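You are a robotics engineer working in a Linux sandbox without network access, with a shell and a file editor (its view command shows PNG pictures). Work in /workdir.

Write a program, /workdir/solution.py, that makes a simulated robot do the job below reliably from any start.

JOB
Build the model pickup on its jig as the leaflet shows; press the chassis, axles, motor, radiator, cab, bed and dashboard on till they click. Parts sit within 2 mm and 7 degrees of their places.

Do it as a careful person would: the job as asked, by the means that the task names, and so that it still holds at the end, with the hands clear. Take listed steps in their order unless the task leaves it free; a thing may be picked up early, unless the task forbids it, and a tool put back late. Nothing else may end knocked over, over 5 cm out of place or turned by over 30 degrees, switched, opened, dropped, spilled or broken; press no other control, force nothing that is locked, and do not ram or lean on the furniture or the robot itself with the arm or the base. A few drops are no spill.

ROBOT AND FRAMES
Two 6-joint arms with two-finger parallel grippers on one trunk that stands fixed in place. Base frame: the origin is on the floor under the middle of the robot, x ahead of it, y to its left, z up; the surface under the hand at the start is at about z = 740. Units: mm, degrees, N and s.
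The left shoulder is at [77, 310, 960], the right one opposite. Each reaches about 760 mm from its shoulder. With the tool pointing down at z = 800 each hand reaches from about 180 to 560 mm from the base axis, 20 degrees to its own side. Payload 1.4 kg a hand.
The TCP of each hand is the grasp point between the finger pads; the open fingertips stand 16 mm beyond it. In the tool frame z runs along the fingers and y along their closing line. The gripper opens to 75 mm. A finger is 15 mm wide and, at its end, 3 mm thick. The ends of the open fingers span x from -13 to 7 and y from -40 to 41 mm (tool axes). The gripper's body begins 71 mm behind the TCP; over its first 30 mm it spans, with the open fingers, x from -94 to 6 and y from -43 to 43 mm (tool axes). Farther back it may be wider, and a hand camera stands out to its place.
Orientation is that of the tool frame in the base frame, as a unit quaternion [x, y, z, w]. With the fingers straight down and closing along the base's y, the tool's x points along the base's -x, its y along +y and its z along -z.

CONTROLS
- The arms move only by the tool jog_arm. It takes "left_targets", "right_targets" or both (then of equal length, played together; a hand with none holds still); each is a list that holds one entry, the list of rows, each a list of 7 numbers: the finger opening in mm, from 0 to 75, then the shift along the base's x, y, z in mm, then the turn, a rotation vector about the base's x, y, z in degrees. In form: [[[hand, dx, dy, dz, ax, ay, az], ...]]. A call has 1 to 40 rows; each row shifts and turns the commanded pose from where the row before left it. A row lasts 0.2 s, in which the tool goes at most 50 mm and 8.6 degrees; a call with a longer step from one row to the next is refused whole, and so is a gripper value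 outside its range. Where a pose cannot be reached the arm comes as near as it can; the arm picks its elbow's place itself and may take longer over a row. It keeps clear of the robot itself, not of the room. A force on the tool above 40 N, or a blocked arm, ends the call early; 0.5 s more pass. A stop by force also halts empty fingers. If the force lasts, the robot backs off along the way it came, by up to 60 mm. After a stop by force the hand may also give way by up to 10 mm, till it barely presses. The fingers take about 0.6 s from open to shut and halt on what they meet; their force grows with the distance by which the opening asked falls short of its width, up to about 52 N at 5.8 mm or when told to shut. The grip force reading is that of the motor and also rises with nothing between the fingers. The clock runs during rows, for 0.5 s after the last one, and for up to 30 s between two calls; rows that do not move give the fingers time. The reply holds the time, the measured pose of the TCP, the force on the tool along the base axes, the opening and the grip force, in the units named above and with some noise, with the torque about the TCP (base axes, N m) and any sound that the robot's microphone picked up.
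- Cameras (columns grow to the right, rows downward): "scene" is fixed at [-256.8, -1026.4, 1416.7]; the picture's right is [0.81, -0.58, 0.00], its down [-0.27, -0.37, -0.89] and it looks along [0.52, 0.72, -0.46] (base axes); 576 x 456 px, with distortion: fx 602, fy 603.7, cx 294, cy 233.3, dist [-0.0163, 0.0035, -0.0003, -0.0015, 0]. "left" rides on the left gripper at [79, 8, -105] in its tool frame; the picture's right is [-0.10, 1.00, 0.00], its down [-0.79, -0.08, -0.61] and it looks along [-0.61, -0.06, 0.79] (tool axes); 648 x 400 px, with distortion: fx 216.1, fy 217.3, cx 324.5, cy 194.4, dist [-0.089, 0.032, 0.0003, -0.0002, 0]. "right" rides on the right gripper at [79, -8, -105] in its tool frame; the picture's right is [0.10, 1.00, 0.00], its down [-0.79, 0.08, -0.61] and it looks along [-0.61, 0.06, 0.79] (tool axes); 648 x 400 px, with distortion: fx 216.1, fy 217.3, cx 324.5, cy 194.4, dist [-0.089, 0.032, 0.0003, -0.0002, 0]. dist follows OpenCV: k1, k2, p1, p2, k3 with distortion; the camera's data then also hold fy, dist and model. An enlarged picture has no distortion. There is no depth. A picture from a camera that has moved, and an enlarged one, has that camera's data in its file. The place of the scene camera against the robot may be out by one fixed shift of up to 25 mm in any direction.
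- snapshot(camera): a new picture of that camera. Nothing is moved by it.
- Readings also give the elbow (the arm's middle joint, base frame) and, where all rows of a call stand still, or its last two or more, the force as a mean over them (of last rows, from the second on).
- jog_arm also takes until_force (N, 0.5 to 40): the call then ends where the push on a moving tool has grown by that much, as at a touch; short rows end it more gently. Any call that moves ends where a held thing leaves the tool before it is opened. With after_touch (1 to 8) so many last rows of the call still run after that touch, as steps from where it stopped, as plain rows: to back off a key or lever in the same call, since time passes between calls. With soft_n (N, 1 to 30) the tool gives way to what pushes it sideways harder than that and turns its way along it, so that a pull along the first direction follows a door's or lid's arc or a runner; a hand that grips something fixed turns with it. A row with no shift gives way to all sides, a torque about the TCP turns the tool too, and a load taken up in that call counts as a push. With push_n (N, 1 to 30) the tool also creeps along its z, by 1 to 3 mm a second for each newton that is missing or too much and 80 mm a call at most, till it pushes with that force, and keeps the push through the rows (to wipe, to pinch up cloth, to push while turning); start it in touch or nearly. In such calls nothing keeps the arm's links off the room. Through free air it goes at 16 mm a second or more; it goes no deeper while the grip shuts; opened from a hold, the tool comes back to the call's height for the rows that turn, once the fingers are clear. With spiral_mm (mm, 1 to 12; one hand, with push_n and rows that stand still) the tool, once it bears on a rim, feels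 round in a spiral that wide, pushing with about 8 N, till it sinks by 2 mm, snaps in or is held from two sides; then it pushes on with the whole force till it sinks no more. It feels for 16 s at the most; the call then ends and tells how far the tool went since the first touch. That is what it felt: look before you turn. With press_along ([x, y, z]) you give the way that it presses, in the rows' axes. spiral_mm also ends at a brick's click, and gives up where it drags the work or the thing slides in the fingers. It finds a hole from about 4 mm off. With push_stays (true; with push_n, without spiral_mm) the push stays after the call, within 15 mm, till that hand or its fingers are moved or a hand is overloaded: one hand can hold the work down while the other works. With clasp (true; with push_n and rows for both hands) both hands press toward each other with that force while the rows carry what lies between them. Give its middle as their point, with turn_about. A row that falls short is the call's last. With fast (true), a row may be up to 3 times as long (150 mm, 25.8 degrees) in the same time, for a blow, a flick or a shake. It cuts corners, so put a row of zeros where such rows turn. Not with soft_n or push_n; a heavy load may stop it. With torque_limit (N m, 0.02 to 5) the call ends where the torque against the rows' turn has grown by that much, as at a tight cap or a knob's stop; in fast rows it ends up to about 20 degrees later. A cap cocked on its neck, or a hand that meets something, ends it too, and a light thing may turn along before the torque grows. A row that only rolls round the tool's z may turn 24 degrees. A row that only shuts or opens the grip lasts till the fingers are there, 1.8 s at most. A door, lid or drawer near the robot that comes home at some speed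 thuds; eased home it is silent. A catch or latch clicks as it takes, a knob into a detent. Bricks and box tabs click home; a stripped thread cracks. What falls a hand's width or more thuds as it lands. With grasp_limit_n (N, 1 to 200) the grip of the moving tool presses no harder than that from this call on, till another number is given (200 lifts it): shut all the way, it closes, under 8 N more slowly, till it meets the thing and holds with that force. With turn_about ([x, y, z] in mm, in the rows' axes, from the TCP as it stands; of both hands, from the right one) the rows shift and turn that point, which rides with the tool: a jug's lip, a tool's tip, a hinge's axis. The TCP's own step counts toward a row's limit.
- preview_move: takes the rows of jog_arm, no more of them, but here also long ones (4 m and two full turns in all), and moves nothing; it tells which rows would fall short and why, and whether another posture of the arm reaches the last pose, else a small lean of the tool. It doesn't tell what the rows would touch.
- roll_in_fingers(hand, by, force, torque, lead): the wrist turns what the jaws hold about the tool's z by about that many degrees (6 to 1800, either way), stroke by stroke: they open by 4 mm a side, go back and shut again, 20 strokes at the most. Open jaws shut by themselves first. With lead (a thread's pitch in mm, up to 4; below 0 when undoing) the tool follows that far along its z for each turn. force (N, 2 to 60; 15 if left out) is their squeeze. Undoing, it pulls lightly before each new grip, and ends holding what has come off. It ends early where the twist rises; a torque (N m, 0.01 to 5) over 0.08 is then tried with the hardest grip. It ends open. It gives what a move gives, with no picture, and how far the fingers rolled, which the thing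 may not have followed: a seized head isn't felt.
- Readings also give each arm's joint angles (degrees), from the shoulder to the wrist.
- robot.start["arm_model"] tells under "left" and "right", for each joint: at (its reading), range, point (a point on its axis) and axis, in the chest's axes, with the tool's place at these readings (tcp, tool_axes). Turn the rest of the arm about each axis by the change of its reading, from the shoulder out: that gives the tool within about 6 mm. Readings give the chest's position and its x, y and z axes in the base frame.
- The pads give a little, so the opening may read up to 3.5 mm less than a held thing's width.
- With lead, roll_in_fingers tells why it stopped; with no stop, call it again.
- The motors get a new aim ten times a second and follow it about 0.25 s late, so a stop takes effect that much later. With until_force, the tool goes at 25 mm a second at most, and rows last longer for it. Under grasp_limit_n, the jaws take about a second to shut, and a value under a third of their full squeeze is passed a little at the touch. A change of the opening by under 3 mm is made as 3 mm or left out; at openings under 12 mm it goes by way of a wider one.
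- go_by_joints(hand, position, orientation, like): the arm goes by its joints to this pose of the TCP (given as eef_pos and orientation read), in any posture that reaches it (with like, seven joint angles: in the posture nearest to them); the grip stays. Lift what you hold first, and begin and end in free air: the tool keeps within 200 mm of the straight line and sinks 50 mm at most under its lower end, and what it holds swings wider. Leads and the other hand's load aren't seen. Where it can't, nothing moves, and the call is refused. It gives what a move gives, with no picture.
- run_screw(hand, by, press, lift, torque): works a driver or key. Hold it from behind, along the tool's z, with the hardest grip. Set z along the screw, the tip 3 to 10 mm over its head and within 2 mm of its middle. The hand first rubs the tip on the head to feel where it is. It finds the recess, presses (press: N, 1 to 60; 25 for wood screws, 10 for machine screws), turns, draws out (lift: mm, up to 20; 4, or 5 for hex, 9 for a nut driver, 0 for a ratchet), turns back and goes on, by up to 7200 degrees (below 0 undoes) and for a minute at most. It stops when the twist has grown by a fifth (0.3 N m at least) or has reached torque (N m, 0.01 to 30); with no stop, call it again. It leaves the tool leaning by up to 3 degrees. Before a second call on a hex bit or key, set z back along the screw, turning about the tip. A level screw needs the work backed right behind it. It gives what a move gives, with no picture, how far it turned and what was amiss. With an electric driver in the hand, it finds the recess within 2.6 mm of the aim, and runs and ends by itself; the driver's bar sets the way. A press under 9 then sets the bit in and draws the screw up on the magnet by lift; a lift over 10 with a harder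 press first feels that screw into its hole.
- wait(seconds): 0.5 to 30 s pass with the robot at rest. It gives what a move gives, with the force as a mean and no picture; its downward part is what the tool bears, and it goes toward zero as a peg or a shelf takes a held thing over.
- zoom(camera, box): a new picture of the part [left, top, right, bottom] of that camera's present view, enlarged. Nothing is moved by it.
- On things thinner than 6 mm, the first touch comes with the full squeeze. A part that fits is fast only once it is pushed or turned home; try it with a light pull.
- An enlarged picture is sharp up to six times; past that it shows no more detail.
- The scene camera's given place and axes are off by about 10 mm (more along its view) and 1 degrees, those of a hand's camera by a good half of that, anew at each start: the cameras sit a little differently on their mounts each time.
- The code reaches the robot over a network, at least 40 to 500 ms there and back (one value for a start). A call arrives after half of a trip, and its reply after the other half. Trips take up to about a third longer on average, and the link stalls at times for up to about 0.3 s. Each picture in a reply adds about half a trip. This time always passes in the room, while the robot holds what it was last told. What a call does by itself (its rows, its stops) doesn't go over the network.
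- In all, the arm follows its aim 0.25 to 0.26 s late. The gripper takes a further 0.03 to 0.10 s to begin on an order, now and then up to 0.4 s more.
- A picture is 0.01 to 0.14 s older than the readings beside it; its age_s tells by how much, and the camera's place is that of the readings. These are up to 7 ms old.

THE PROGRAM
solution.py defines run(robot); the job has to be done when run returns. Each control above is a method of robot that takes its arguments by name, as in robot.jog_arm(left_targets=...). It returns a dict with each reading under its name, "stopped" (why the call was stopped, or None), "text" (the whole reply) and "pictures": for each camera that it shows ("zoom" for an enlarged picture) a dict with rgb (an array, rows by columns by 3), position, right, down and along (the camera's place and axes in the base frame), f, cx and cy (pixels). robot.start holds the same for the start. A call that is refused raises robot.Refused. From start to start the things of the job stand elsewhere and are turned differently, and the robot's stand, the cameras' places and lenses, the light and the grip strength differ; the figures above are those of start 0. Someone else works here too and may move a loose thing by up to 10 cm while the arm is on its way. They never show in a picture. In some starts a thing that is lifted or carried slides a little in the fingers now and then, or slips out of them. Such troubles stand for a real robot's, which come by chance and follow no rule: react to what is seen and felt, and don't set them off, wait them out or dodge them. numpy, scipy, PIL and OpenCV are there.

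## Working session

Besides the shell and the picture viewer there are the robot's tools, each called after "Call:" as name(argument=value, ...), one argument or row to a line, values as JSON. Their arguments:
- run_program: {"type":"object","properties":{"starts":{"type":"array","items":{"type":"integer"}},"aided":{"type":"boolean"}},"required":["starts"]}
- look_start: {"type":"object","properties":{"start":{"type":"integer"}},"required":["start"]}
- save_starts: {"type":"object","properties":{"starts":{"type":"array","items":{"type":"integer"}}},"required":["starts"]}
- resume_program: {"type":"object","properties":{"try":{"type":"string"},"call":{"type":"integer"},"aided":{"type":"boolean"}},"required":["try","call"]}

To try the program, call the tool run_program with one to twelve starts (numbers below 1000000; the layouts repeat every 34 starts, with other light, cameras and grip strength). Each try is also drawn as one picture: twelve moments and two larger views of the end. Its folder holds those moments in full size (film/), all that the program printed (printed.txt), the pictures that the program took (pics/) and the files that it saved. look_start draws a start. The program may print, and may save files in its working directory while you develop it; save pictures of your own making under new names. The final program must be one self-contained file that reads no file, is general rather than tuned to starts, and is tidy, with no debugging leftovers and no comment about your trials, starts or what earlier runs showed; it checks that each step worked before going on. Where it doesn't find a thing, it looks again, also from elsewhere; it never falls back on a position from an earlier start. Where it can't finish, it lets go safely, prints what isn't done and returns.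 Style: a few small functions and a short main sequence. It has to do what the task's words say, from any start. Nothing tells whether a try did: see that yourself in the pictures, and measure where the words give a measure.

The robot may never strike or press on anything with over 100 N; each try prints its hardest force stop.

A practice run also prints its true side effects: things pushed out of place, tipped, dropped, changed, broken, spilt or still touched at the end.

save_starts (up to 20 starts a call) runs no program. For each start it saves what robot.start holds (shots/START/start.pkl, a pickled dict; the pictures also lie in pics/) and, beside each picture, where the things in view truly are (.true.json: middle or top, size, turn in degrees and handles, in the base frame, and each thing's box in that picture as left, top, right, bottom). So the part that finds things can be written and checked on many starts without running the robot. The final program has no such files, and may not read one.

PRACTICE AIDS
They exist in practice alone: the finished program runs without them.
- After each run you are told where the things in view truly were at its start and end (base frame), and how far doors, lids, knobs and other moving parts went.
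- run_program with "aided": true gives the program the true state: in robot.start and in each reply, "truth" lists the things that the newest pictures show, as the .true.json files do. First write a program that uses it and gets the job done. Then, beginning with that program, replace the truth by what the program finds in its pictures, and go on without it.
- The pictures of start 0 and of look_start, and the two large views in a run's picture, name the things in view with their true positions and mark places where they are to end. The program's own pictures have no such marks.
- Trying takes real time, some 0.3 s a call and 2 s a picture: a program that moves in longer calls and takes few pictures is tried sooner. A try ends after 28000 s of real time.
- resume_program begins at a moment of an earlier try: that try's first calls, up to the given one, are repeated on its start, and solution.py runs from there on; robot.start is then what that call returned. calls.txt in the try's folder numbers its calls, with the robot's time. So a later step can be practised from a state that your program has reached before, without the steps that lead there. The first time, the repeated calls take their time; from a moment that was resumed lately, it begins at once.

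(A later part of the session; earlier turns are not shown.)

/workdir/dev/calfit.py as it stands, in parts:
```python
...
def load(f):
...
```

```bash
cd /workdir && ls . src dev runs && wc -l src/*.py dev/*.py
```

```text
.:
build.py
close0.pkl
dev
lib.py
m.png
m2.png
mont.py
pics
runs
shots
solution.py
src
start0

dev:
__pycache__
base.py
calclose.py
calfit.py
cam.py
grid.py
show.py
x1.py

runs:
002_start0
003_start0
004_start0
005_start0
005_start12
006_start0
007_start12
007_start16
007_start2

src:
01_geometry.py
02_views.py
03_arm.py
  124 src/01_geometry.py
  149 src/02_views.py
  200 src/03_arm.py
   94 dev/base.py
   18 dev/calclose.py
   56 dev/calfit.py
   25 dev/cam.py
   70 dev/grid.py
    6 dev/show.py
   28 dev/x1.py
  770 total
```

```bash
cd /workdir && cat src/01_geometry.py src/02_views.py
```

```text
"""Builds the model pickup on its jig.

The world frame is that of the cutting mat: the origin lies in the middle of its near edge, x points
away from the robot, y to the left, z up from its top. The mat's grid tells where a hand's camera
truly is, and shape models of the parts, fitted to the edges in the pictures, tell where the parts are.
Lengths are in mm, angles in degrees.
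"""
import itertools
from dataclasses import dataclass, field

import cv2
import numpy as np
from scipy.spatial import ConvexHull
from scipy.spatial.transform import Rotation

cv2.setNumThreads(1)
norm = np.linalg.norm
X, Y, Z = np.eye(3)


# ---------------------------------------------------------------- poses

def turn(vector):
    """Rotation matrix of a rotation vector."""
    return Rotation.from_rotvec(np.radians(np.array(vector, float))).as_matrix()


def turn_of(matrix):
    """Rotation vector of a rotation matrix or of a pose."""
    return np.degrees(Rotation.from_matrix(matrix[..., :3, :3]).as_rotvec())


def pose(place=(0, 0, 0), rotation=np.eye(3)):
    place, rotation = np.asarray(place, float), np.asarray(rotation)
    out = np.zeros(np.broadcast_shapes(place.shape[:-1], rotation.shape[:-2]) + (4, 4))
    out[..., :3, :3], out[..., :3, 3], out[..., 3, 3] = rotation, place, 1
    return out


def spin(axis, angle, place=(0, 0, 0)):
    """Pose at a place, turned about the x, y or z axis (0, 1, 2); takes arrays of angles."""
    angle = np.radians(angle)
    out = np.zeros(np.shape(angle) + (3, 3))
    i, j = (axis + 1) % 3, (axis + 2) % 3
    out[..., axis, axis] = 1
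    out[..., i, i] = out[..., j, j] = np.cos(angle)
    out[..., j, i], out[..., i, j] = np.sin(angle), -np.sin(angle)
    return pose(place, out)


def inv(frame):
    back = np.swapaxes(frame[..., :3, :3], -1, -2)
    return pose(-(back @ frame[..., :3, 3:])[..., 0], back)


def apply(frame, points):
    return np.asarray(points, float) @ np.swapaxes(frame[..., :3, :3], -1, -2) + (
        frame[..., None, :3, 3] if frame.ndim > 2 else frame[:3, 3])


def moved(frame, step):
    """The pose shifted by step[:3] and turned about its own origin by step[3:], in the outer axes."""
    step = np.asarray(step, float)
    rotation = frame[..., :3, :3] if step.shape[-1] == 3 else turn(step[..., 3:]) @ frame[..., :3, :3]
    return pose(frame[..., :3, 3] + step[..., :3], rotation)


def step_to(start, goal):
    """The step that moves one pose to another."""
    rotation = goal[..., :3, :3] @ np.swapaxes(start[..., :3, :3], -1, -2)
    return np.concatenate([goal[..., :3, 3] - start[..., :3, 3], turn_of(rotation)], -1)


def unit(vector):
    return vector / np.maximum(norm(vector, axis=-1, keepdims=True), 1e-9)


def tool_down(place, yaw=0, lean=0, sideways=0):
    """Tool pose with the fingers down; a positive lean swings them ahead, away from the camera."""
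    return spin(2, yaw, place) @ spin(1, -np.asarray(lean)) @ spin(0, sideways) @ spin(1, 180)


# ---------------------------------------------------------------- arm kinematics (side: 1 right, -1 left)

JOINT_LOW = np.array([-148, -88, 2, -88, 2, -118.0])
JOINT_HIGH = np.array([173, 118, 175, 88, 178, 118.0])
TCP_FROM_WRIST = np.array([44.2, 0, 166.2])


def shoulder(side):
    return np.array([60, -300 * side, 960.1])


def links(side, q):
    """Frames of the six joints and of the tool in the robot's base frame."""
    q = np.moveaxis(np.asarray(q, float), -1, 0)
    steps = [spin(2, side * q[0], shoulder(side)), spin(1, q[1], (20, 0, 0)), spin(1, q[2], (0, 0, 264)),
             spin(1, q[3], (-60, 0, 245)), spin(0, side * (q[4] - 90), (0, 0, 74)), spin(2, side * q[5]),
             pose(TCP_FROM_WRIST)]
    return list(itertools.accumulate(steps, np.matmul))


def joints_for(side, tool):
    """Joint angles for tool poses in the base frame; beyond its reach the elbow is at its stop."""
    wrist = tool[..., :3, 3] - tool[..., :3, :3] @ TCP_FROM_WRIST - shoulder(side)
    heading = np.arctan2(wrist[..., 1], wrist[..., 0])
    local = spin(2, -np.degrees(heading)) @ tool
    x, z = local[..., :3, 0], local[..., :3, 2]
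    pitch = np.arctan2(z[..., 0], z[..., 2]) % (2 * np.pi)
    out = np.hypot(wrist[..., 0], wrist[..., 1]) - 20 - 74 * np.sin(pitch)
    up = wrist[..., 2] - 74 * np.cos(pitch)
    upper, fore, crank = 264.0, np.hypot(60, 245), np.arctan2(60, 245)
    cosine = (out ** 2 + up ** 2 - upper ** 2 - fore ** 2) / (2 * upper * fore)
    bend = np.where(cosine < 1, np.arccos(np.clip(cosine, -1, 1)), -crank)
    lift = np.arctan2(out, up) - np.arctan2(fore * np.sin(bend), upper + fore * np.cos(bend))
    level = np.stack([np.cos(pitch), 0 * pitch, -np.sin(pitch)], -1)
    roll = np.arctan2((x * np.cross(z, level)).sum(-1), (x * level).sum(-1))
    return np.degrees(np.stack([side * heading, lift, bend + crank, pitch - lift - bend - crank,
                                np.pi / 2 - side * np.arcsin(np.clip(z[..., 1], -1, 1)), side * roll], -1))


def joint_margin(q):
    """How far the joints are from their stops and the arm from being stretched out."""
    return np.minimum(np.minimum(q - JOINT_LOW, JOINT_HIGH - q).min(-1), q[..., 2] - 22)


# ---------------------------------------------------------------- pictures and the mat's grid

MAT_DEPTH, MAT_HALF_WIDTH, MAT_THICKNESS, MAT_HEIGHT, GRID = 540, 360, 6, 746, 20


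class View:
    """A picture with its lens and the camera's pose in the world."""

    def __init__(self, picture, camera):
        self.rgb, self.camera = picture["rgb"], camera
        self.focal = np.array([picture["f"], picture.get("fy", picture["f"])])
        self.centre = np.array([picture["cx"], picture["cy"]])
        self.dist = np.array(picture.get("dist", np.zeros(5)), float)
        self.size = np.array(self.rgb.shape[1::-1])

    def pixels(self, points):
        """Where world points lie in the picture."""
        local = (points - self.camera[:3, 3]) @ self.camera[:3, :3]
        flat = local[..., :2] / np.maximum(local[..., 2:], 1e-3)
        if self.dist.any():
            k1, k2, p1, p2, k3 = self.dist
            x, y = flat[..., 0], flat[..., 1]
            r = np.minimum(x * x + y * y, 6)
            flat = flat * (1 + r * (k1 + r * (k2 + r * k3)))[..., None] + np.stack(
                [2 * p1 * x * y + p2 * (r + 2 * x * x), p1 * (r + 2 * y * y) + 2 * p2 * x * y], -1)
        return flat * self.focal + self.centre

    def rays(self, pixels):
        """Directions of pixels in the camera's axes."""
        lens = np.array([[self.focal[0], 0, self.centre[0]], [0, self.focal[1], self.centre[1]], [0, 0, 1]])
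        flat = cv2.undistortPointsIter(np.array(pixels, float).reshape(-1, 1, 2), lens, self.dist, None, None,
                                       (cv2.TERM_CRITERIA_COUNT, 12, 0))[:, 0]
        return np.c_[flat, np.ones(len(flat))]

    def inside(self, pixels, border=1):
        return ((pixels >= border) & (pixels <= self.size - 1 - border)).all(-1)


def sample(image, pixels):
    """The image's values at pixels given as an array of rows by columns by 2."""
    return cv2.remap(image, pixels.astype(np.float32), None, cv2.INTER_LINEAR, borderMode=cv2.BORDER_REPLICATE)


def is_purple(rgb):
    red, green, blue = np.moveaxis(cv2.GaussianBlur(rgb.astype(np.float32), (0, 0), 1.0) + 4, -1, 0)
    return (blue > 1.2 * green) & (red > 0.93 * green) & (blue > 1.03 * red)


def grid_points(rgb):
    """Points on the thin bright lines of the mat, strongest first, and the lines' directions."""
    grey = np.log(cv2.GaussianBlur(rgb.astype(np.float32) @ np.float32([0.35, 0.5, 0.15]), (0, 0), 1.1) + 10)
    gx, gy = cv2.Sobel(grey, -1, 1, 0, ksize=1) / 2, cv2.Sobel(grey, -1, 0, 1, ksize=1) / 2
    xx, yy = cv2.Sobel(grey, -1, 2, 0, ksize=1), cv2.Sobel(grey, -1, 0, 2, ksize=1)
    xy = cv2.Sobel(gx, -1, 0, 1, ksize=1) / 2
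    ridge = np.maximum(np.hypot((xx - yy) / 2, xy) - (xx + yy) / 2, 0)
    on_mat = cv2.erode(is_purple(rgb).astype(np.uint8), np.ones((5, 5), np.uint8)) > 0
    y, x = np.nonzero(on_mat & (ridge > 0.004))
    angle = np.arctan2(*(cv2.GaussianBlur(-m * ridge, (0, 0), 1.5)[y, x] for m in (2 * xy, xx - yy))) / 2
    across = np.c_[np.cos(angle), np.sin(angle)]
    offset = across * ((gx[y, x] * across[:, 0] + gy[y, x] * across[:, 1]) / ridge[y, x])[:, None]
    keep = np.flatnonzero(abs(offset).max(1, initial=0) < 0.55)
    keep = keep[np.argsort(-ridge[y, x][keep])[:4000]]
    return (np.c_[x, y] + offset)[keep], across[keep, ::-1] * [-1, 1]


def on_mat_plane(camera, rays):
    ways = rays @ camera[:3, :3].T
    depth = -camera[2, 3] / np.minimum(ways[:, 2], -1e-3)
    return camera[:3, 3] + ways * depth[:, None], ways, depth


def lines_of_patch(points, axis, middle):
    """For a small patch of roughly placed grid points: the line of each, and whether it lies on it."""
    warps = np.outer(np.exp(1j * np.radians(np.arange(-8, 9, 2))), np.arange(0.86, 1.15, 0.035)).ravel()
    warped = ((points[:, :2] - middle[:2]) @ [1, 1j])[:, None] * warps
    cells = np.zeros(len(points))
    for k, values in enumerate((warped.real, warped.imag)):
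        values = values[axis == k] / GRID
        phases = np.exp(2j * np.pi * values).mean(0)
        best = abs(phases).argmax()
        cells[axis == k] = values[:, best] - np.angle(phases[best]) / (2 * np.pi) + np.round(middle[k] / GRID)
    return np.round(cells) * GRID, abs(cells - np.round(cells)) < 0.15


def grow_grid_fit(view, rays, axis, lines, used, doubt):
    """Fits the camera's pose to a patch of the grid, then to ever more of it."""
    camera, rows = view.camera, np.arange(len(rays))
    prior = 30 * np.diag(1 / np.r_[30, 30, doubt[0], [doubt[1]] * 3] ** 2)
    width, spread = 2.0, None
    for round_ in range(14):
        points, ways, depth = on_mat_plane(camera, rays)
        slope = np.eye(3)[axis]
        slope[:, 2] = -ways[rows, axis] / ways[:, 2]
        jacobian = np.c_[slope, np.radians(np.cross(points - camera[:3, 3], slope))]
        noise = 0.5 * depth / view.focal[0] * norm(slope, axis=1)
        if round_ > 1:
            lines = np.round(points[rows, axis] / GRID) * GRID
            unsure = 6 * np.sqrt(((jacobian @ spread) * jacobian).sum(1))
            used, width = unsure < 3, np.hypot(unsure, 1.5 * noise)
        error = points[rows, axis] - lines
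        weight = used / (noise * (1 + (error / width) ** 2)) ** 2
        spread = np.linalg.inv(jacobian.T @ (jacobian * weight[:, None]) + prior)
        camera = moved(camera, -spread @ (jacobian.T @ (weight * error) + prior @ step_to(view.camera, camera)))
    return np.mean(abs(error) < np.minimum(2 * noise + 0.3, 2)), camera, 9 * spread


def camera_from_grid(view, doubt):
    """The camera's pose (up to whole cells) and its covariance, or None if too little grid shows."""
    pixels, along = grid_points(view.rgb)
    if len(pixels) < 200:
        return None
    rays = view.rays(pixels)
    points, ways, depth = on_mat_plane(view.camera, rays)
    run = abs(on_mat_plane(view.camera, view.rays(pixels + along))[0] - points)[:, :2]
    keep = (run.min(1) < 0.4 * run.max(1)) & (depth < 600) & (unit(ways)[:, 2] < -0.3)
    rays, points, axis = rays[keep], points[keep], run[keep].argmin(1)
    if len(rays) < 150:
        return None
    near = norm(points - view.camera[:3, 3], axis=1) ** -3
    best = (0.0, None, None)
    for middle in points[np.random.default_rng(0).choice(len(points), 8, p=near / near.sum())]:
        patch = norm(points - middle, axis=1) < 50
        if np.bincount(axis[patch], minlength=2).min() >= 30 and best[0] < 0.8:
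            lines, used = np.zeros(len(rays)), patch.copy()
            lines[patch], used[patch] = lines_of_patch(points[patch], axis[patch], middle)
            best = max(best, grow_grid_fit(view, rays, axis, lines, used, doubt), key=lambda fit: fit[0])
    if best[0] < 0.6:
        return None
    camera = best[1]
    camera[:2, 3] -= np.round((camera[:2, 3] - view.camera[:2, 3]) / GRID) * GRID
    return camera, best[2]


def cells_off(view):
    """By how many mm (whole cells) the mat's outline lies off its place in this view, or None."""
    reach = 14
    xs = np.arange(-reach * GRID, MAT_DEPTH + reach * GRID, GRID) + GRID / 2
    ys = np.arange(-MAT_HALF_WIDTH - reach * GRID, MAT_HALF_WIDTH + reach * GRID, GRID) + GRID / 2
    pixels = view.pixels(np.stack(np.meshgrid(xs, ys, 0.0, indexing="ij"), -1)[:, :, 0])
    red, green, blue = np.moveaxis(sample(view.rgb, pixels).astype(float), -1, 0)
    purple = sample(is_purple(view.rgb).astype(np.float32), pixels) > 0.5
    wood = (red > 1.15 * blue) & (green > 1.05 * blue) & (red > 60)
    votes = (view.inside(pixels) * (1.0 * purple - wood)).astype(np.float32)
    outline = np.ones((MAT_DEPTH // GRID, 2 * MAT_HALF_WIDTH // GRID), np.float32)
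    score = cv2.matchTemplate(votes, outline, cv2.TM_CCORR)
    second, first = np.sort(score.ravel())[-2:]
    return (np.array(np.unravel_index(score.argmax(), score.shape)) - reach) * GRID if first - second > 2.5 else None
```

```bash
cd /workdir && cat src/03_arm.py dev/x1.py build.py
```

```text
# ---------------------------------------------------------------- the arms

CAMERA_MOUNT = {1: pose((79.1, -7.9, -104.6), turn((-30.57, -27.72, 81.05))),
                -1: pose((79.1, 7.9, -104.6), turn((-28.45, -31.36, 91.71)))}
OPEN = 75


class Calibration:
    """Maps an arm's readings to true poses in the world, learnt from the camera's sights of the grid.

    Its values: the shoulder's pose (6), the joints' zeros (6), their give under gravity (6), their
    backlash (6) and the camera's seat on its mount (6).
    """
    USUAL = np.r_[np.zeros(12), 0, 0.05, 0, 0.45, 0.4, 0, -0.13, 0, 0, 0, -0.04, 0, np.zeros(6)]
    DOUBT = np.r_[200, 200, 6, 1, 1, 1, 1, 1, 1, 2, 2, 2, 1e-3, 0.06, 0.06, 0.2, 0.5, 1e-3,
                  0.03, 0.01, 0.01, 0.01, 0.02, 0.02, 5, 5, 5, 0.6, 0.6, 0.6]
    SCATTER = np.diag([0.4, 0.4, 0.25, 0.06, 0.06, 0.07]) ** 2

    def __init__(self, side):
        self.side, self.values, self.sights = side, self.USUAL.copy(), []
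        self.spread = np.diag(self.DOUBT ** 2)
        self.update_frames()

    def update_frames(self):
        self.base = moved(pose(shoulder(self.side) - (260, 0, MAT_HEIGHT)), self.values[:6]) @ pose(-shoulder(self.side))
        self.mount = moved(CAMERA_MOUNT[self.side], self.values[24:])

    def axes(self, frames):
        return np.stack([frame[..., :3, k] * (self.side if k != 1 else 1)
                         for frame, k in zip(frames, (2, 1, 1, 1, 0, 2))], -2)

    def loads(self, q):
        """Gravity's torque on each joint, in N m."""
        frames = links(self.side, q)
        torque = np.zeros(np.shape(q))
        for link, middle, weight in ((1, (0, 0, 132), 12), (2, (-50, 0, 130), 10), (3, (0, 0, 50), 4), (5, (0, 0, 70), 10)):
            lever = (frames[link] @ (*middle, 1))[..., None, :3] - np.stack([f[..., :3, 3] for f in frames[:6]], -2)
            torque += (np.cross(lever, -Z * weight / 1000) * self.axes(frames)).sum(-1) * (np.arange(6) <= link)
        return torque

    def joint_errors(self, loads, slack):
        return self.values[6:12] + self.values[12:18] * loads + self.values[18:24] * slack

    def tool(self, q, slack):
        return self.base @ links(self.side, q + self.joint_errors(self.loads(q), slack))[-1]

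    def linear(self, q, loads, slack):
        """Camera poses for the readings, and how they change with the values."""
        frames = [self.base @ frame for frame in links(self.side, q + self.joint_errors(loads, slack))]
        camera, axes = frames[-1] @ self.mount, self.axes(frames)

        def turning(about, through):
            lever = camera[:, None, :3, 3] - through
            return np.swapaxes(np.concatenate([np.radians(np.cross(about, lever)), about + 0 * lever], -1), 1, 2)

        joint = turning(axes, np.stack([frame[:, :3, 3] for frame in frames[:6]], 1))
        base = np.tile(np.eye(6), (len(q), 1, 1))
        base[:, :, 3:] = turning(np.eye(3), np.tile(apply(self.base, shoulder(self.side)), (3, 1)))
        seat = np.zeros((len(q), 6, 6))
        seat[:, :3, :3] = seat[:, 3:, 3:] = frames[-1][:, :3, :3]
        return camera, np.concatenate([base, joint, joint * loads[:, None], joint * slack[:, None], seat], 2)

    def doubt(self, q, slack):
        """Covariance of the camera's pose as told by a reading."""
        jacobian = self.linear(q[None], self.loads(q)[None], slack[None])[1][0]
        return jacobian @ self.spread @ jacobian.T + self.SCATTER

    def learn(self, q, slack, camera, spread):
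        self.sights.append((q, self.loads(q), slack, camera, np.linalg.inv(spread + self.SCATTER)))
        q, loads, slack, seen, weight = map(np.array, zip(*self.sights))
        for _ in range(3 if len(q) < 20 else 1):
            told, jacobian = self.linear(q, loads, slack)
            error = step_to(told, seen)[..., None]
            surprise = (np.swapaxes(error, 1, 2) @ weight @ error) if len(q) > 8 else 0
            weighted = np.swapaxes(jacobian, 1, 2) @ (weight / np.sqrt(1 + surprise / 20))
            self.spread = np.linalg.inv((weighted @ jacobian).sum(0) + np.diag(self.DOUBT ** -2))
            self.values += self.spread @ ((weighted @ error).sum(0)[:, 0] - (self.values - self.USUAL) / self.DOUBT ** 2)
            self.update_frames()


class Arm:
    """One arm, moved to poses of the world."""

    def __init__(self, robot, name):
        self.robot, self.name, self.side = robot, name, 1 if name == "right" else -1
        self.calibration = Calibration(self.side)
        self.q, self.slack, self.sounds = None, np.zeros(6), []
        self.last_sight = np.zeros(6), np.zeros(6)
        self.note(robot.start)
        self.aim, self.opening = self.reading, self.gap

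    def note(self, reply):
        self.reading = pose(reply[self.name + "_eef_pos"], Rotation.from_quat(reply[self.name + "_orientation"]).as_matrix())
        q = joints_for(self.side, self.reading)
        if self.q is not None:
            self.slack = np.clip(self.slack + (q - self.q) / 0.14, -1, 1)
        self.q, self.gap, self.reply = q, reply[self.name + "_finger_gap"], reply
        self.force = np.array(reply.get(self.name + "_mean force", reply[self.name + "_ft_force"]))
        self.sounds += [line for line in reply["text"].splitlines() if "click" in line or "thud" in line]

    def remainder(self, q):
        """What the calibration left unexplained in the last sight; it holds only near that posture."""
        seen_at, step = self.last_sight
        return step * np.exp(-norm(q - seen_at) ** 2 / 25 ** 2)

    @property
    def tool(self):
        return moved(self.calibration.tool(self.q, self.slack), self.remainder(self.q))

    def joints(self, tools):
        """The joint readings at which the tool has these poses, backlash left aside."""
        q = joints_for(self.side, inv(self.calibration.base) @ tools)
        return q - self.calibration.joint_errors(self.calibration.loads(q), 0)

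    def exact_joints(self, tool):
        q = self.joints(moved(tool, -self.remainder(self.joints(tool))))
        backlash = self.calibration.values[18:24]
        way = q - (self.q + backlash * self.slack)
        return q - backlash * np.where(abs(way) > 0.03, np.sign(way), self.slack)

    def play(self, aims, **options):
        """Runs through commanded poses of the base frame; tells whether the arm kept up with them."""
        for first in range(0, len(aims), 40):
            path = np.array([self.aim, *aims[first:first + 40]])
            rows = np.c_[np.full(len(path) - 1, self.opening), step_to(path[:-1], path[1:])]
            reply = self.robot.jog_arm(**{self.name + "_targets": [rows.round(4).tolist()]}, **options)
            self.note(reply)
            self.aim = path[-1]
            if reply["stopped"] or "short" in reply["text"]:
                self.aim = self.reading
                return False
        return True

    def through(self, postures, rest=1, stride=40, **options):
        """Moves by the joints through the postures, in rows of at most the stride."""
        aims, start = [], joints_for(self.side, self.aim)
        for goal in postures:
            count = 1
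            while True:
                path = links(self.side, np.linspace(start, goal, count + 1))[-1]
                steps = step_to(path[:-1], path[1:])
                need = max(norm(steps[:, :3], axis=1).max() / stride, norm(steps[:, 3:], axis=1).max() / 8.3)
                if need <= 1:
                    break
                count = max(count + 1, int(count * need))
            aims, start = aims + list(path[1:]), goal
        return self.play(aims + aims[-1:] * rest, **options)

    def straight(self, goal, stride=15, **options):
        """Moves in a straight line to a pose."""
        start = self.tool
        step = step_to(start, goal)
        count = int(norm(step[:3]) / 30) + 1
        between = [self.joints(moved(start, step * k / count)) for k in range(1, count)]
        return self.through(between + [self.exact_joints(goal)], stride=stride, **options)

    def nudge(self, goal, **options):
        """Moves the aim by what the tool lacks to a pose nearby, which makes up for the joints' friction."""
        return self.through([joints_for(self.side, self.aim) + self.exact_joints(goal) - self.q], stride=10, **options)

    def grip(self, opening, rows=4):
        self.opening = opening
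        return self.play([self.aim] * rows)

    def look(self):
        """A wide picture. The grid in it corrects the camera's pose and teaches the calibration."""
        view = View(self.robot.snapshot(camera=self.name)["pictures"][self.name], self.tool @ self.calibration.mount)
        doubt = np.sqrt(np.diag(self.calibration.doubt(self.q, self.slack)))
        fit = camera_from_grid(view, (2 * doubt[2], 2 * doubt[3:].max()))
        view.sure = False
        if fit is None:
            return view
        told, view.camera = view.camera, fit[0]
        if doubt[:2].max() > 3.5:
            shift = cells_off(view)
            if shift is None:
                view.camera = told
                return view
            view.camera[:2, 3] -= shift
        elif (abs(step_to(told, view.camera)) > 6 * np.hypot(doubt, np.sqrt(np.diag(fit[1])))).any():
            view.camera = told
            return view
        self.calibration.learn(self.q, self.slack, view.camera, fit[1])
        tool = self.calibration.tool(self.q, self.slack)
        told, scatter = tool @ self.calibration.mount, 4 * Calibration.SCATTER
        view.camera = moved(told, scatter @ np.linalg.solve(scatter + fit[1], step_to(told, view.camera)))
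        self.last_sight = self.q, step_to(tool, view.camera @ inv(self.calibration.mount))
        view.sure = True
        return view

    def enlarge(self, view, points):
        """An enlarged picture of world points, from where the wide view was just taken."""
        pixels = np.clip(view.pixels(points), 0, view.size)
        low, high = pixels.min(0), pixels.max(0)
        half = view.size / 2 * np.clip(((high - low) / view.size).max(), 1 / 6, 1)
        middle = np.clip((low + high) / 2, half, view.size - half)
        box = np.r_[middle - half, middle + half].round().astype(int).tolist()
        return View(self.robot.zoom(camera=self.name, box=box)["pictures"]["zoom"], view.camera)
import pickle,time
def run(robot):
    np.set_printoptions(precision=2,suppress=True,linewidth=200)
    R=Arm(robot,'right');L=Arm(robot,'left');log=[]
    park=lambda a:a.through([joints_for(a.side,tool_down((250,-430*a.side,1000),0,0))])
    park(R);park(L)
    for a in (R,L):
        s=a.side
        for i,(x,y,z,yaw,lean,sw) in enumerate([(300,200,990,0,-12,0),(330,330,940,50,-5,0),(300,120,930,-50,-5,15),(420,220,900,0,20,-20),(380,80,900,100,0,0),(350,60,880,-60,20,0),(330,200,870,90,20,15),(400,150,880,0,-15,20)]):
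            T=tool_down((x,-y*s,z),yaw*s,lean,sw*s);q=joints_for(s,T)
            ok=a.through([q]);told=a.tool@a.calibration.mount;v=a.look()
            print(a.name,i,ok,joint_margin(q).round(),v.sure,step_to(told,v.camera),np.sqrt(np.diag(a.calibration.doubt(a.q,a.slack)))[:2])
            log.append((a.name,v,a.calibration.mount))
        print(a.calibration.values[:12],a.calibration.values[24:],np.sqrt(np.diag(a.calibration.spread))[24:])
        rng=np.random.default_rng(0)
        for k in range(4):
            G=tool_down((rng.uniform(100,200),-s*rng.uniform(0,100),80),s*rng.uniform(0,100),rng.uniform(0,20))
            a.through([a.joints(moved(G,(0,0,40)))]);a.straight(G);a.look()
            E=[]
            for j in range(6):
                e0=step_to(G,a.tool);a.look();e=step_to(G,a.tool);E.append(np.r_[e[:3],norm(e0[:2]-e[:2])])
                if j==3: G=moved(G,(0,0,-8))
                a.nudge(G)
            print(' | '.join(str(e.round(1)) for e in E))
        print(a.calibration.values[:12],a.calibration.values[24:],np.sqrt(np.diag(a.calibration.spread))[24:])
        park(a)
    print(robot.jog_arm(right_targets=[[[75,-40,20,-40,0,0,0]]*0+[[75,-30,20,-30,0,0,0]]*6])['text'][-500:])
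    pickle.dump([(n,v.__dict__,m) for n,v,m in log],open('log.pkl','wb'))
import glob,sys
src=''.join(open(f).read() for f in sorted(glob.glob('/workdir/src/*.py')))
extra=''.join('\n\n'+open(f).read() for f in sys.argv[1:])
open('/workdir/solution.py','w').write(src+extra)
open('/workdir/lib.py','w').write(src)
```

```bash
cd /workdir && cat dev/show.py mont.py dev/cam.py && python3 -c "
import pickle,sys
sys.path.insert(0,'dev')
L=pickle.load(open('close0.pkl','rb'))
from collections import Counter
print(Counter(l['tag'] for l in L)); print(L[0].keys())
" && cat shots/0/pics/*scene.true.json | python3 -c "
import json,sys
d=json.load(sys.stdin)
print(json.dumps(d)[:3000])"
```

```text
import sys; sys.path.insert(0,'dev'); sys.path.insert(0,'.')
from grid import *
from mont import mont
L=pickle.load(open('close0.pkl','rb'))
def sel(t,ix): 
    E=[l for l in L if l['tag']==t];return [E[i]['zooms'][0]['rgb'][::-1,::-1,::-1] for i in ix]
import sys, cv2, numpy as np
def mont(files, cols, out, scale=1.0, label=True):
    ims=[cv2.imread(f) if isinstance(f,str) else f for f in files]
    if scale!=1: ims=[cv2.resize(i,None,fx=scale,fy=scale,interpolation=cv2.INTER_AREA if scale<1 else cv2.INTER_CUBIC) for i in ims]
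    h=max(i.shape[0] for i in ims); w=max(i.shape[1] for i in ims)
    rows=(len(ims)+cols-1)//cols
    o=np.zeros((rows*h,cols*w,3),np.uint8)
    for k,i in enumerate(ims):
        i=i.copy()
        if label and isinstance(files[k],str):
            t=files[k].split('/')[-1][:-4]
            cv2.putText(i,t,(3,12),0,0.45,(0,0,0),3); cv2.putText(i,t,(3,12),0,0.45,(0,255,255),1)
        o[k//cols*h:k//cols*h+i.shape[0],k%cols*w:k%cols*w+i.shape[1]]=i
    cv2.imwrite(out,o)
if __name__=='__main__':
    mont(sys.argv[4:],int(sys.argv[2]),sys.argv[1],float(sys.argv[3]))
from base import *
class View:
    def __init__(s,p,T=None):
        s.rgb=p['rgb'];s.T=cam_pose(p) if T is None else T
        s.f=np.array([p['f'],p.get('fy',p['f'])]);s.c=np.array([p['cx'],p['cy']]);s.dist=np.array(p.get('dist',np.zeros(5)),float)
    def pix(s,P):
        x=P[...,0]/P[...,2];y=P[...,1]/P[...,2];r=np.minimum(x*x+y*y,5);k1,k2,p1,p2,k3=s.dist
        return np.stack([x*k+2*p1*x*y+p2*(r+2*x*x),y*k+p1*(r+2*y*y)+2*p2*x*y],-1)*s.f+s.c
    def project(s,P,T=None):
        T=s.T if T is None else T
        return s.pix((np.asarray(P,float)-T[:3,3])@T[:3,:3])
    def rays(s,uv):
        K=np.array([[s.f[0],0,s.c[0]],[0,s.f[1],s.c[1]],[0,0,1]])
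        n=cv2.undistortPointsIter(np.asarray(uv,float).reshape(-1,1,2),K,s.dist,None,None,(3,30,1e-7))[:,0]
        return np.c_[n,np.ones(len(n))]
    def onplane(s,uv,z):
        d=s.rays(uv)@s.T[:3,:3].T
        return s.T[:3,3]+d*((z-s.T[2,3])/d[:,2:])
    def ortho(s,x0,x1,y0,y1,z=746,res=1.,img=None):
        X,Y=np.meshgrid(np.arange(x1,x0,-res),np.arange(y1,y0,-res),indexing='ij')
        P=(np.stack([X,Y,np.full(X.shape,z)],-1)-s.T[:3,3])@s.T[:3,:3]
        uv=s.pix(P).astype(np.float32);uv[P[...,2]<1]=-9
        return cv2.remap(s.rgb if img is None else img,uv[...,0],uv[...,1],cv2.INTER_CUBIC)
def save(f,rgb): cv2.imwrite(f,rgb[...,::-1])
Counter({'dash': 10, 'wind': 10, 'roll': 10, 'tank': 10, 'chR': 10, 'motor': 10, 'wheel': 10, 'cab': 9, 'bed': 9, 'seat': 9, 'seat2': 9, 'chM': 9, 'chF': 9, 'bump': 9, 'axle': 9, 'jig': 8, 'jigF': 8, 'wheel4': 8, 'rad': 7})
dict_keys(['tag', 'h', 'T', 'cmd', 'q', 'pic', 'zooms', 'gap', 'F', 'good', 'W'])
{"time_s": 0.0, "things": [{"name": "chrome truck bumper", "centre": [252.0, 267.0, 754.0], "size": [15.0, 66.0, 16.0], "yaw": 123.0, "tilt": 0, "foot_top_z": [746.0, 762.0], "box": [144, 213, 157, 225]}, {"name": "whitewall wheel", "centre": [384.0, 211.0, 773.0], "size": [46.0, 46.0, 16.0], "yaw": -90.0, "tilt": 90, "foot_top_z": [749.0, 797.0], "box": [205, 199, 214, 217]}, {"name": "whitewall wheel", "centre": [430.0, 211.0, 773.0], "size": [46.0, 46.0, 16.0], "yaw": -90.0, "tilt": 90, "foot_top_z": [749.0, 797.0], "box": [216, 194, 230, 212]}, {"name": "chrome truck bumper", "centre": [351.0, 58.0, 754.0], "size": [15.0, 66.0, 16.0], "yaw": -95.0, "tilt": 0, "foot_top_z": [746.0, 762.0], "box": [214, 236, 241, 250]}, {"name": "whitewall wheel", "centre": [476.0, 211.0, 773.0], "size": [46.0, 46.0, 16.0], "yaw": -90.0, "tilt":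 90, "foot_top_z": [749.0, 797.0], "box": [232, 189, 245, 208]}, {"name": "whitewall wheel", "centre": [522.0, 211.0, 773.0], "size": [46.0, 46.0, 16.0], "yaw": -90.0, "tilt": 90, "foot_top_z": [749.0, 797.0], "box": [247, 185, 260, 203]}, {"name": "tan bucket seat", "centre": [250.0, -171.0, 763.0], "size": [25.0, 22.0, 35.0], "yaw": 83.0, "tilt": 0, "foot_top_z": [746.0, 781.0], "box": [235, 288, 251, 310]}, {"name": "tan bucket seat", "centre": [225.0, -242.0, 761.0], "size": [25.0, 22.0, 35.0], "yaw": 5.0, "tilt": 16, "foot_top_z": [740.0, 781.0], "box": [249, 310, 261, 325]}, {"name": "chrome windshield", "centre": [392.0, -349.0, 761.0], "size": [12.0, 54.0, 30.0], "yaw": -52.0, "tilt": 0, "foot_top_z": [746.0, 776.0], "box": [353, 305, 365, 335]}, {"name": "chrome roll bar", "centre": [419.0, -437.0, 769.0], "size": [14.0, 47.0, 47.0], "yaw": 158.0, "tilt": 0, "foot_top_z": [746.0, 793.0], "box": [395, 318, 413, 353]}, {"name": "white fuel tank", "centre": [340.0, -468.0, 756.0], "size": [21.0, 38.0, 28.0], "yaw": 118.0, "tilt": 22, "foot_top_z": [739.0, 773.0], "box": [373, 355, 394, 380]}, {"name": "black chassis", "centre": [323.0, -90.0, 754.0], "size": [246.0, 44.0, 16.0], "yaw": -90.0, "tilt": 0, "foot_top_z": [746.0, 762.0], "box": [214, 247, 295, 308]}, {"name": "gray axle", "centre": [438.0, 101.0, 751.0], "size": [12.0, 100.0, 10.0], "yaw": 175.0, "tilt": 0, "foot_top_z": [746.0, 756.0], "box": [239, 218, 260, 236]}, {"name": "gray axle", "centre": [615.0, 180.0, 751.0], "size": [12.0, 100.0, 10.0], "yaw": -95.0, "tilt": 0, "foot_top_z": [746.0, 756.0], "box": [273, 193, 297, 203]}, {"name": "yellow truck motor", "centre": [272.0, 164.0, 765.0], "size": [44.0, 45.0, 38.0], "yaw": -49.0, "tilt": 0, "foot_top_z": [746.0, 784.0]}, {"name": "chrome radiator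 shell", "centre": [248.0, -68.0, 753.0], "size": [14.0, 55.0, 41.0], "yaw": -120.0, "tilt": 93, "foot_top_z": [743.0, 762.0], "box": [210, 271, 229, 288]}]}
```

View /workdir/start0/pics/000_scene.png

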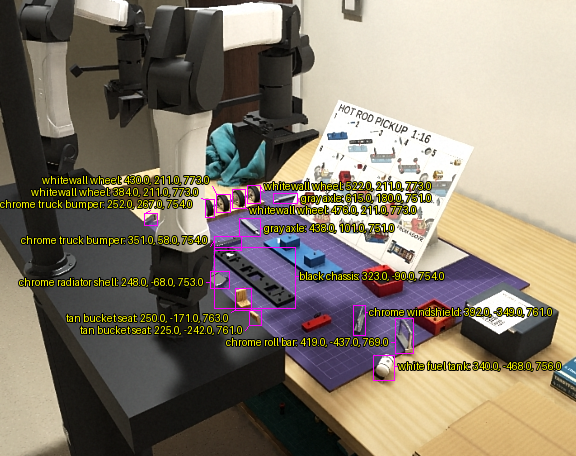

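```bash
cd /workdir && ls runs/004_start0/pics | tail -8 && python3 mont.py m.png 2 1.0 runs/002_start0/pics/00[1-6]_zoom.png
```

```text
057_right.json
057_right.png
059_zoom.json
059_zoom.png
060_zoom.json
060_zoom.png
061_zoom.json
061_zoom.png
```

View /workdir/m.png

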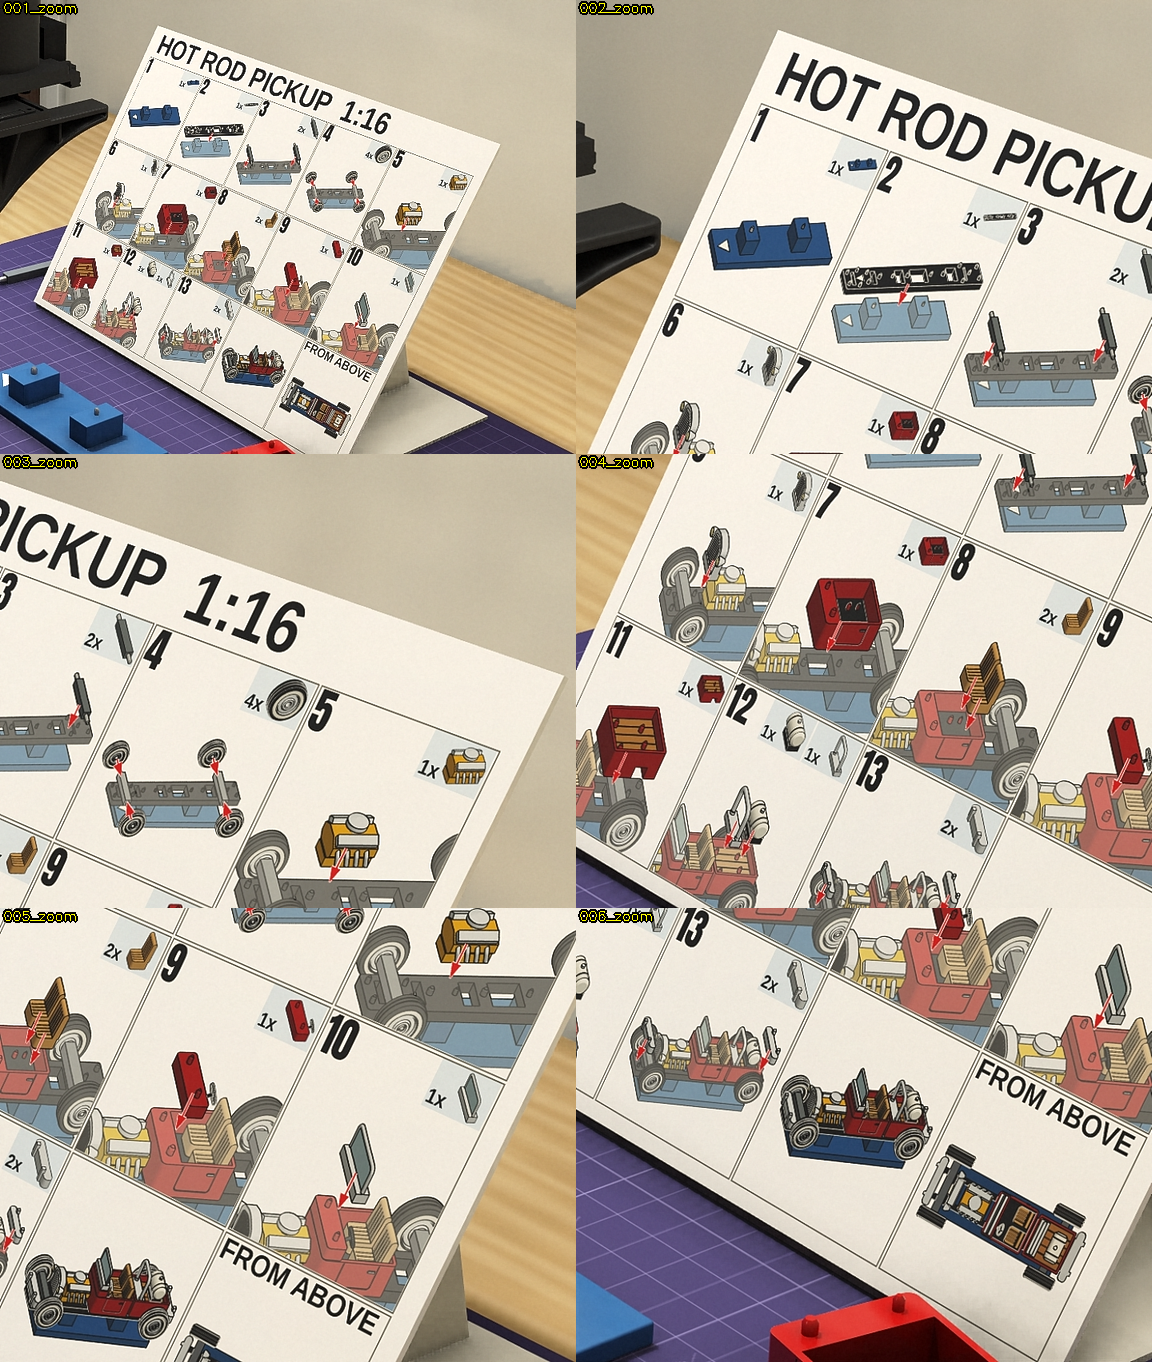

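```bash
cd /workdir && sed -i 's/self.aim, self.opening = self.reading, self.gap$/self.aim, self.opening = self.reading, OPEN/' src/03_arm.py && python3 - <<'E'
import json,glob
for s in (11,16):
    seen={}
    for f in sorted(glob.glob(f'shots/{s}/pics/*.true.json')):
        for t in json.load(open(f))['things']:
            seen[(t['name'],tuple(t['centre']))]=t
    print(s)
    for k,t in seen.items(): print('  ',t['name'],t['centre'],t['size'],t['yaw'],t['tilt'])
E
python3 mont.py m.png 3 1.0 shots/11/pics/000_{scene,left,right}.png shots/16/pics/000_{scene,left,right}.png
```

```text
11
   chrome truck bumper [282.0, 311.0, 754.0] [15.0, 66.0, 16.0] 118.0 0
   whitewall wheel [384.0, 311.0, 773.0] [46.0, 46.0, 16.0] -90.0 90
   whitewall wheel [430.0, 311.0, 773.0] [46.0, 46.0, 16.0] -90.0 90
   chrome truck bumper [302.0, 177.0, 754.0] [15.0, 66.0, 16.0] -106.0 0
   whitewall wheel [476.0, 311.0, 773.0] [46.0, 46.0, 16.0] -90.0 90
   whitewall wheel [522.0, 311.0, 773.0] [46.0, 46.0, 16.0] -90.0 90
   tan bucket seat [249.0, -246.0, 763.0] [25.0, 22.0, 35.0] -165.0 0
   tan bucket seat [521.0, 39.0, 763.0] [25.0, 22.0, 35.0] -59.0 0
   chrome windshield [398.0, -224.0, 761.0] [12.0, 54.0, 30.0] -111.0 0
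   chrome roll bar [254.0, -293.0, 769.0] [14.0, 47.0, 47.0] 125.0 0
   white fuel tank [319.0, -311.0, 760.0] [21.0, 38.0, 28.0] 2.0 0
   black chassis [323.0, 10.0, 754.0] [246.0, 44.0, 16.0] -90.0 0
   gray axle [372.0, -28.0, 751.0] [12.0, 100.0, 10.0] -176.0 0
   gray axle [472.0, 175.0, 751.0] [12.0, 100.0, 10.0] 14.0 0
   yellow truck motor [383.0, 205.0, 765.0] [44.0, 45.0, 38.0] -90.0 0
   chrome radiator shell [264.0, 28.0, 753.0] [14.0, 55.0, 41.0] -141.0 90
16
   chrome truck bumper [212.0, 327.0, 754.0] [15.0, 66.0, 16.0] -99.0 0
   whitewall wheel [334.0, 311.0, 773.0] [46.0, 46.0, 16.0] -90.0 90
   whitewall wheel [380.0, 311.0, 773.0] [46.0, 46.0, 16.0] -90.0 90
   chrome truck bumper [208.0, 268.0, 754.0] [15.0, 66.0, 16.0] 17.0 0
   whitewall wheel [426.0, 311.0, 773.0] [46.0, 46.0, 16.0] -90.0 90
   whitewall wheel [472.0, 311.0, 773.0] [46.0, 46.0, 16.0] -90.0 90
   tan bucket seat [417.0, -193.0, 763.0] [25.0, 22.0, 35.0] 95.0 0
   tan bucket seat [444.0, -244.0, 763.0] [25.0, 22.0, 35.0] 74.0 0
   chrome windshield [222.0, -225.0, 761.0] [12.0, 54.0, 30.0] 89.0 0
   chrome roll bar [353.0, -335.0, 769.0] [14.0, 47.0, 47.0] -107.0 0
   white fuel tank [191.0, -288.0, 760.0] [21.0, 38.0, 28.0] -46.0 0
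   black chassis [201.0, 35.0, 754.0] [246.0, 44.0, 16.0] 83.0 0
   gray axle [443.0, 185.0, 751.0] [12.0, 100.0, 10.0] -90.0 0
   gray axle [443.0, 237.0, 751.0] [12.0, 100.0, 10.0] -90.0 0
   yellow truck motor [332.0, 154.0, 765.0] [44.0, 45.0, 38.0] 120.0 0
   chrome radiator shell [466.0, 58.0, 753.0] [14.0, 55.0, 41.0] -171.0 90
```

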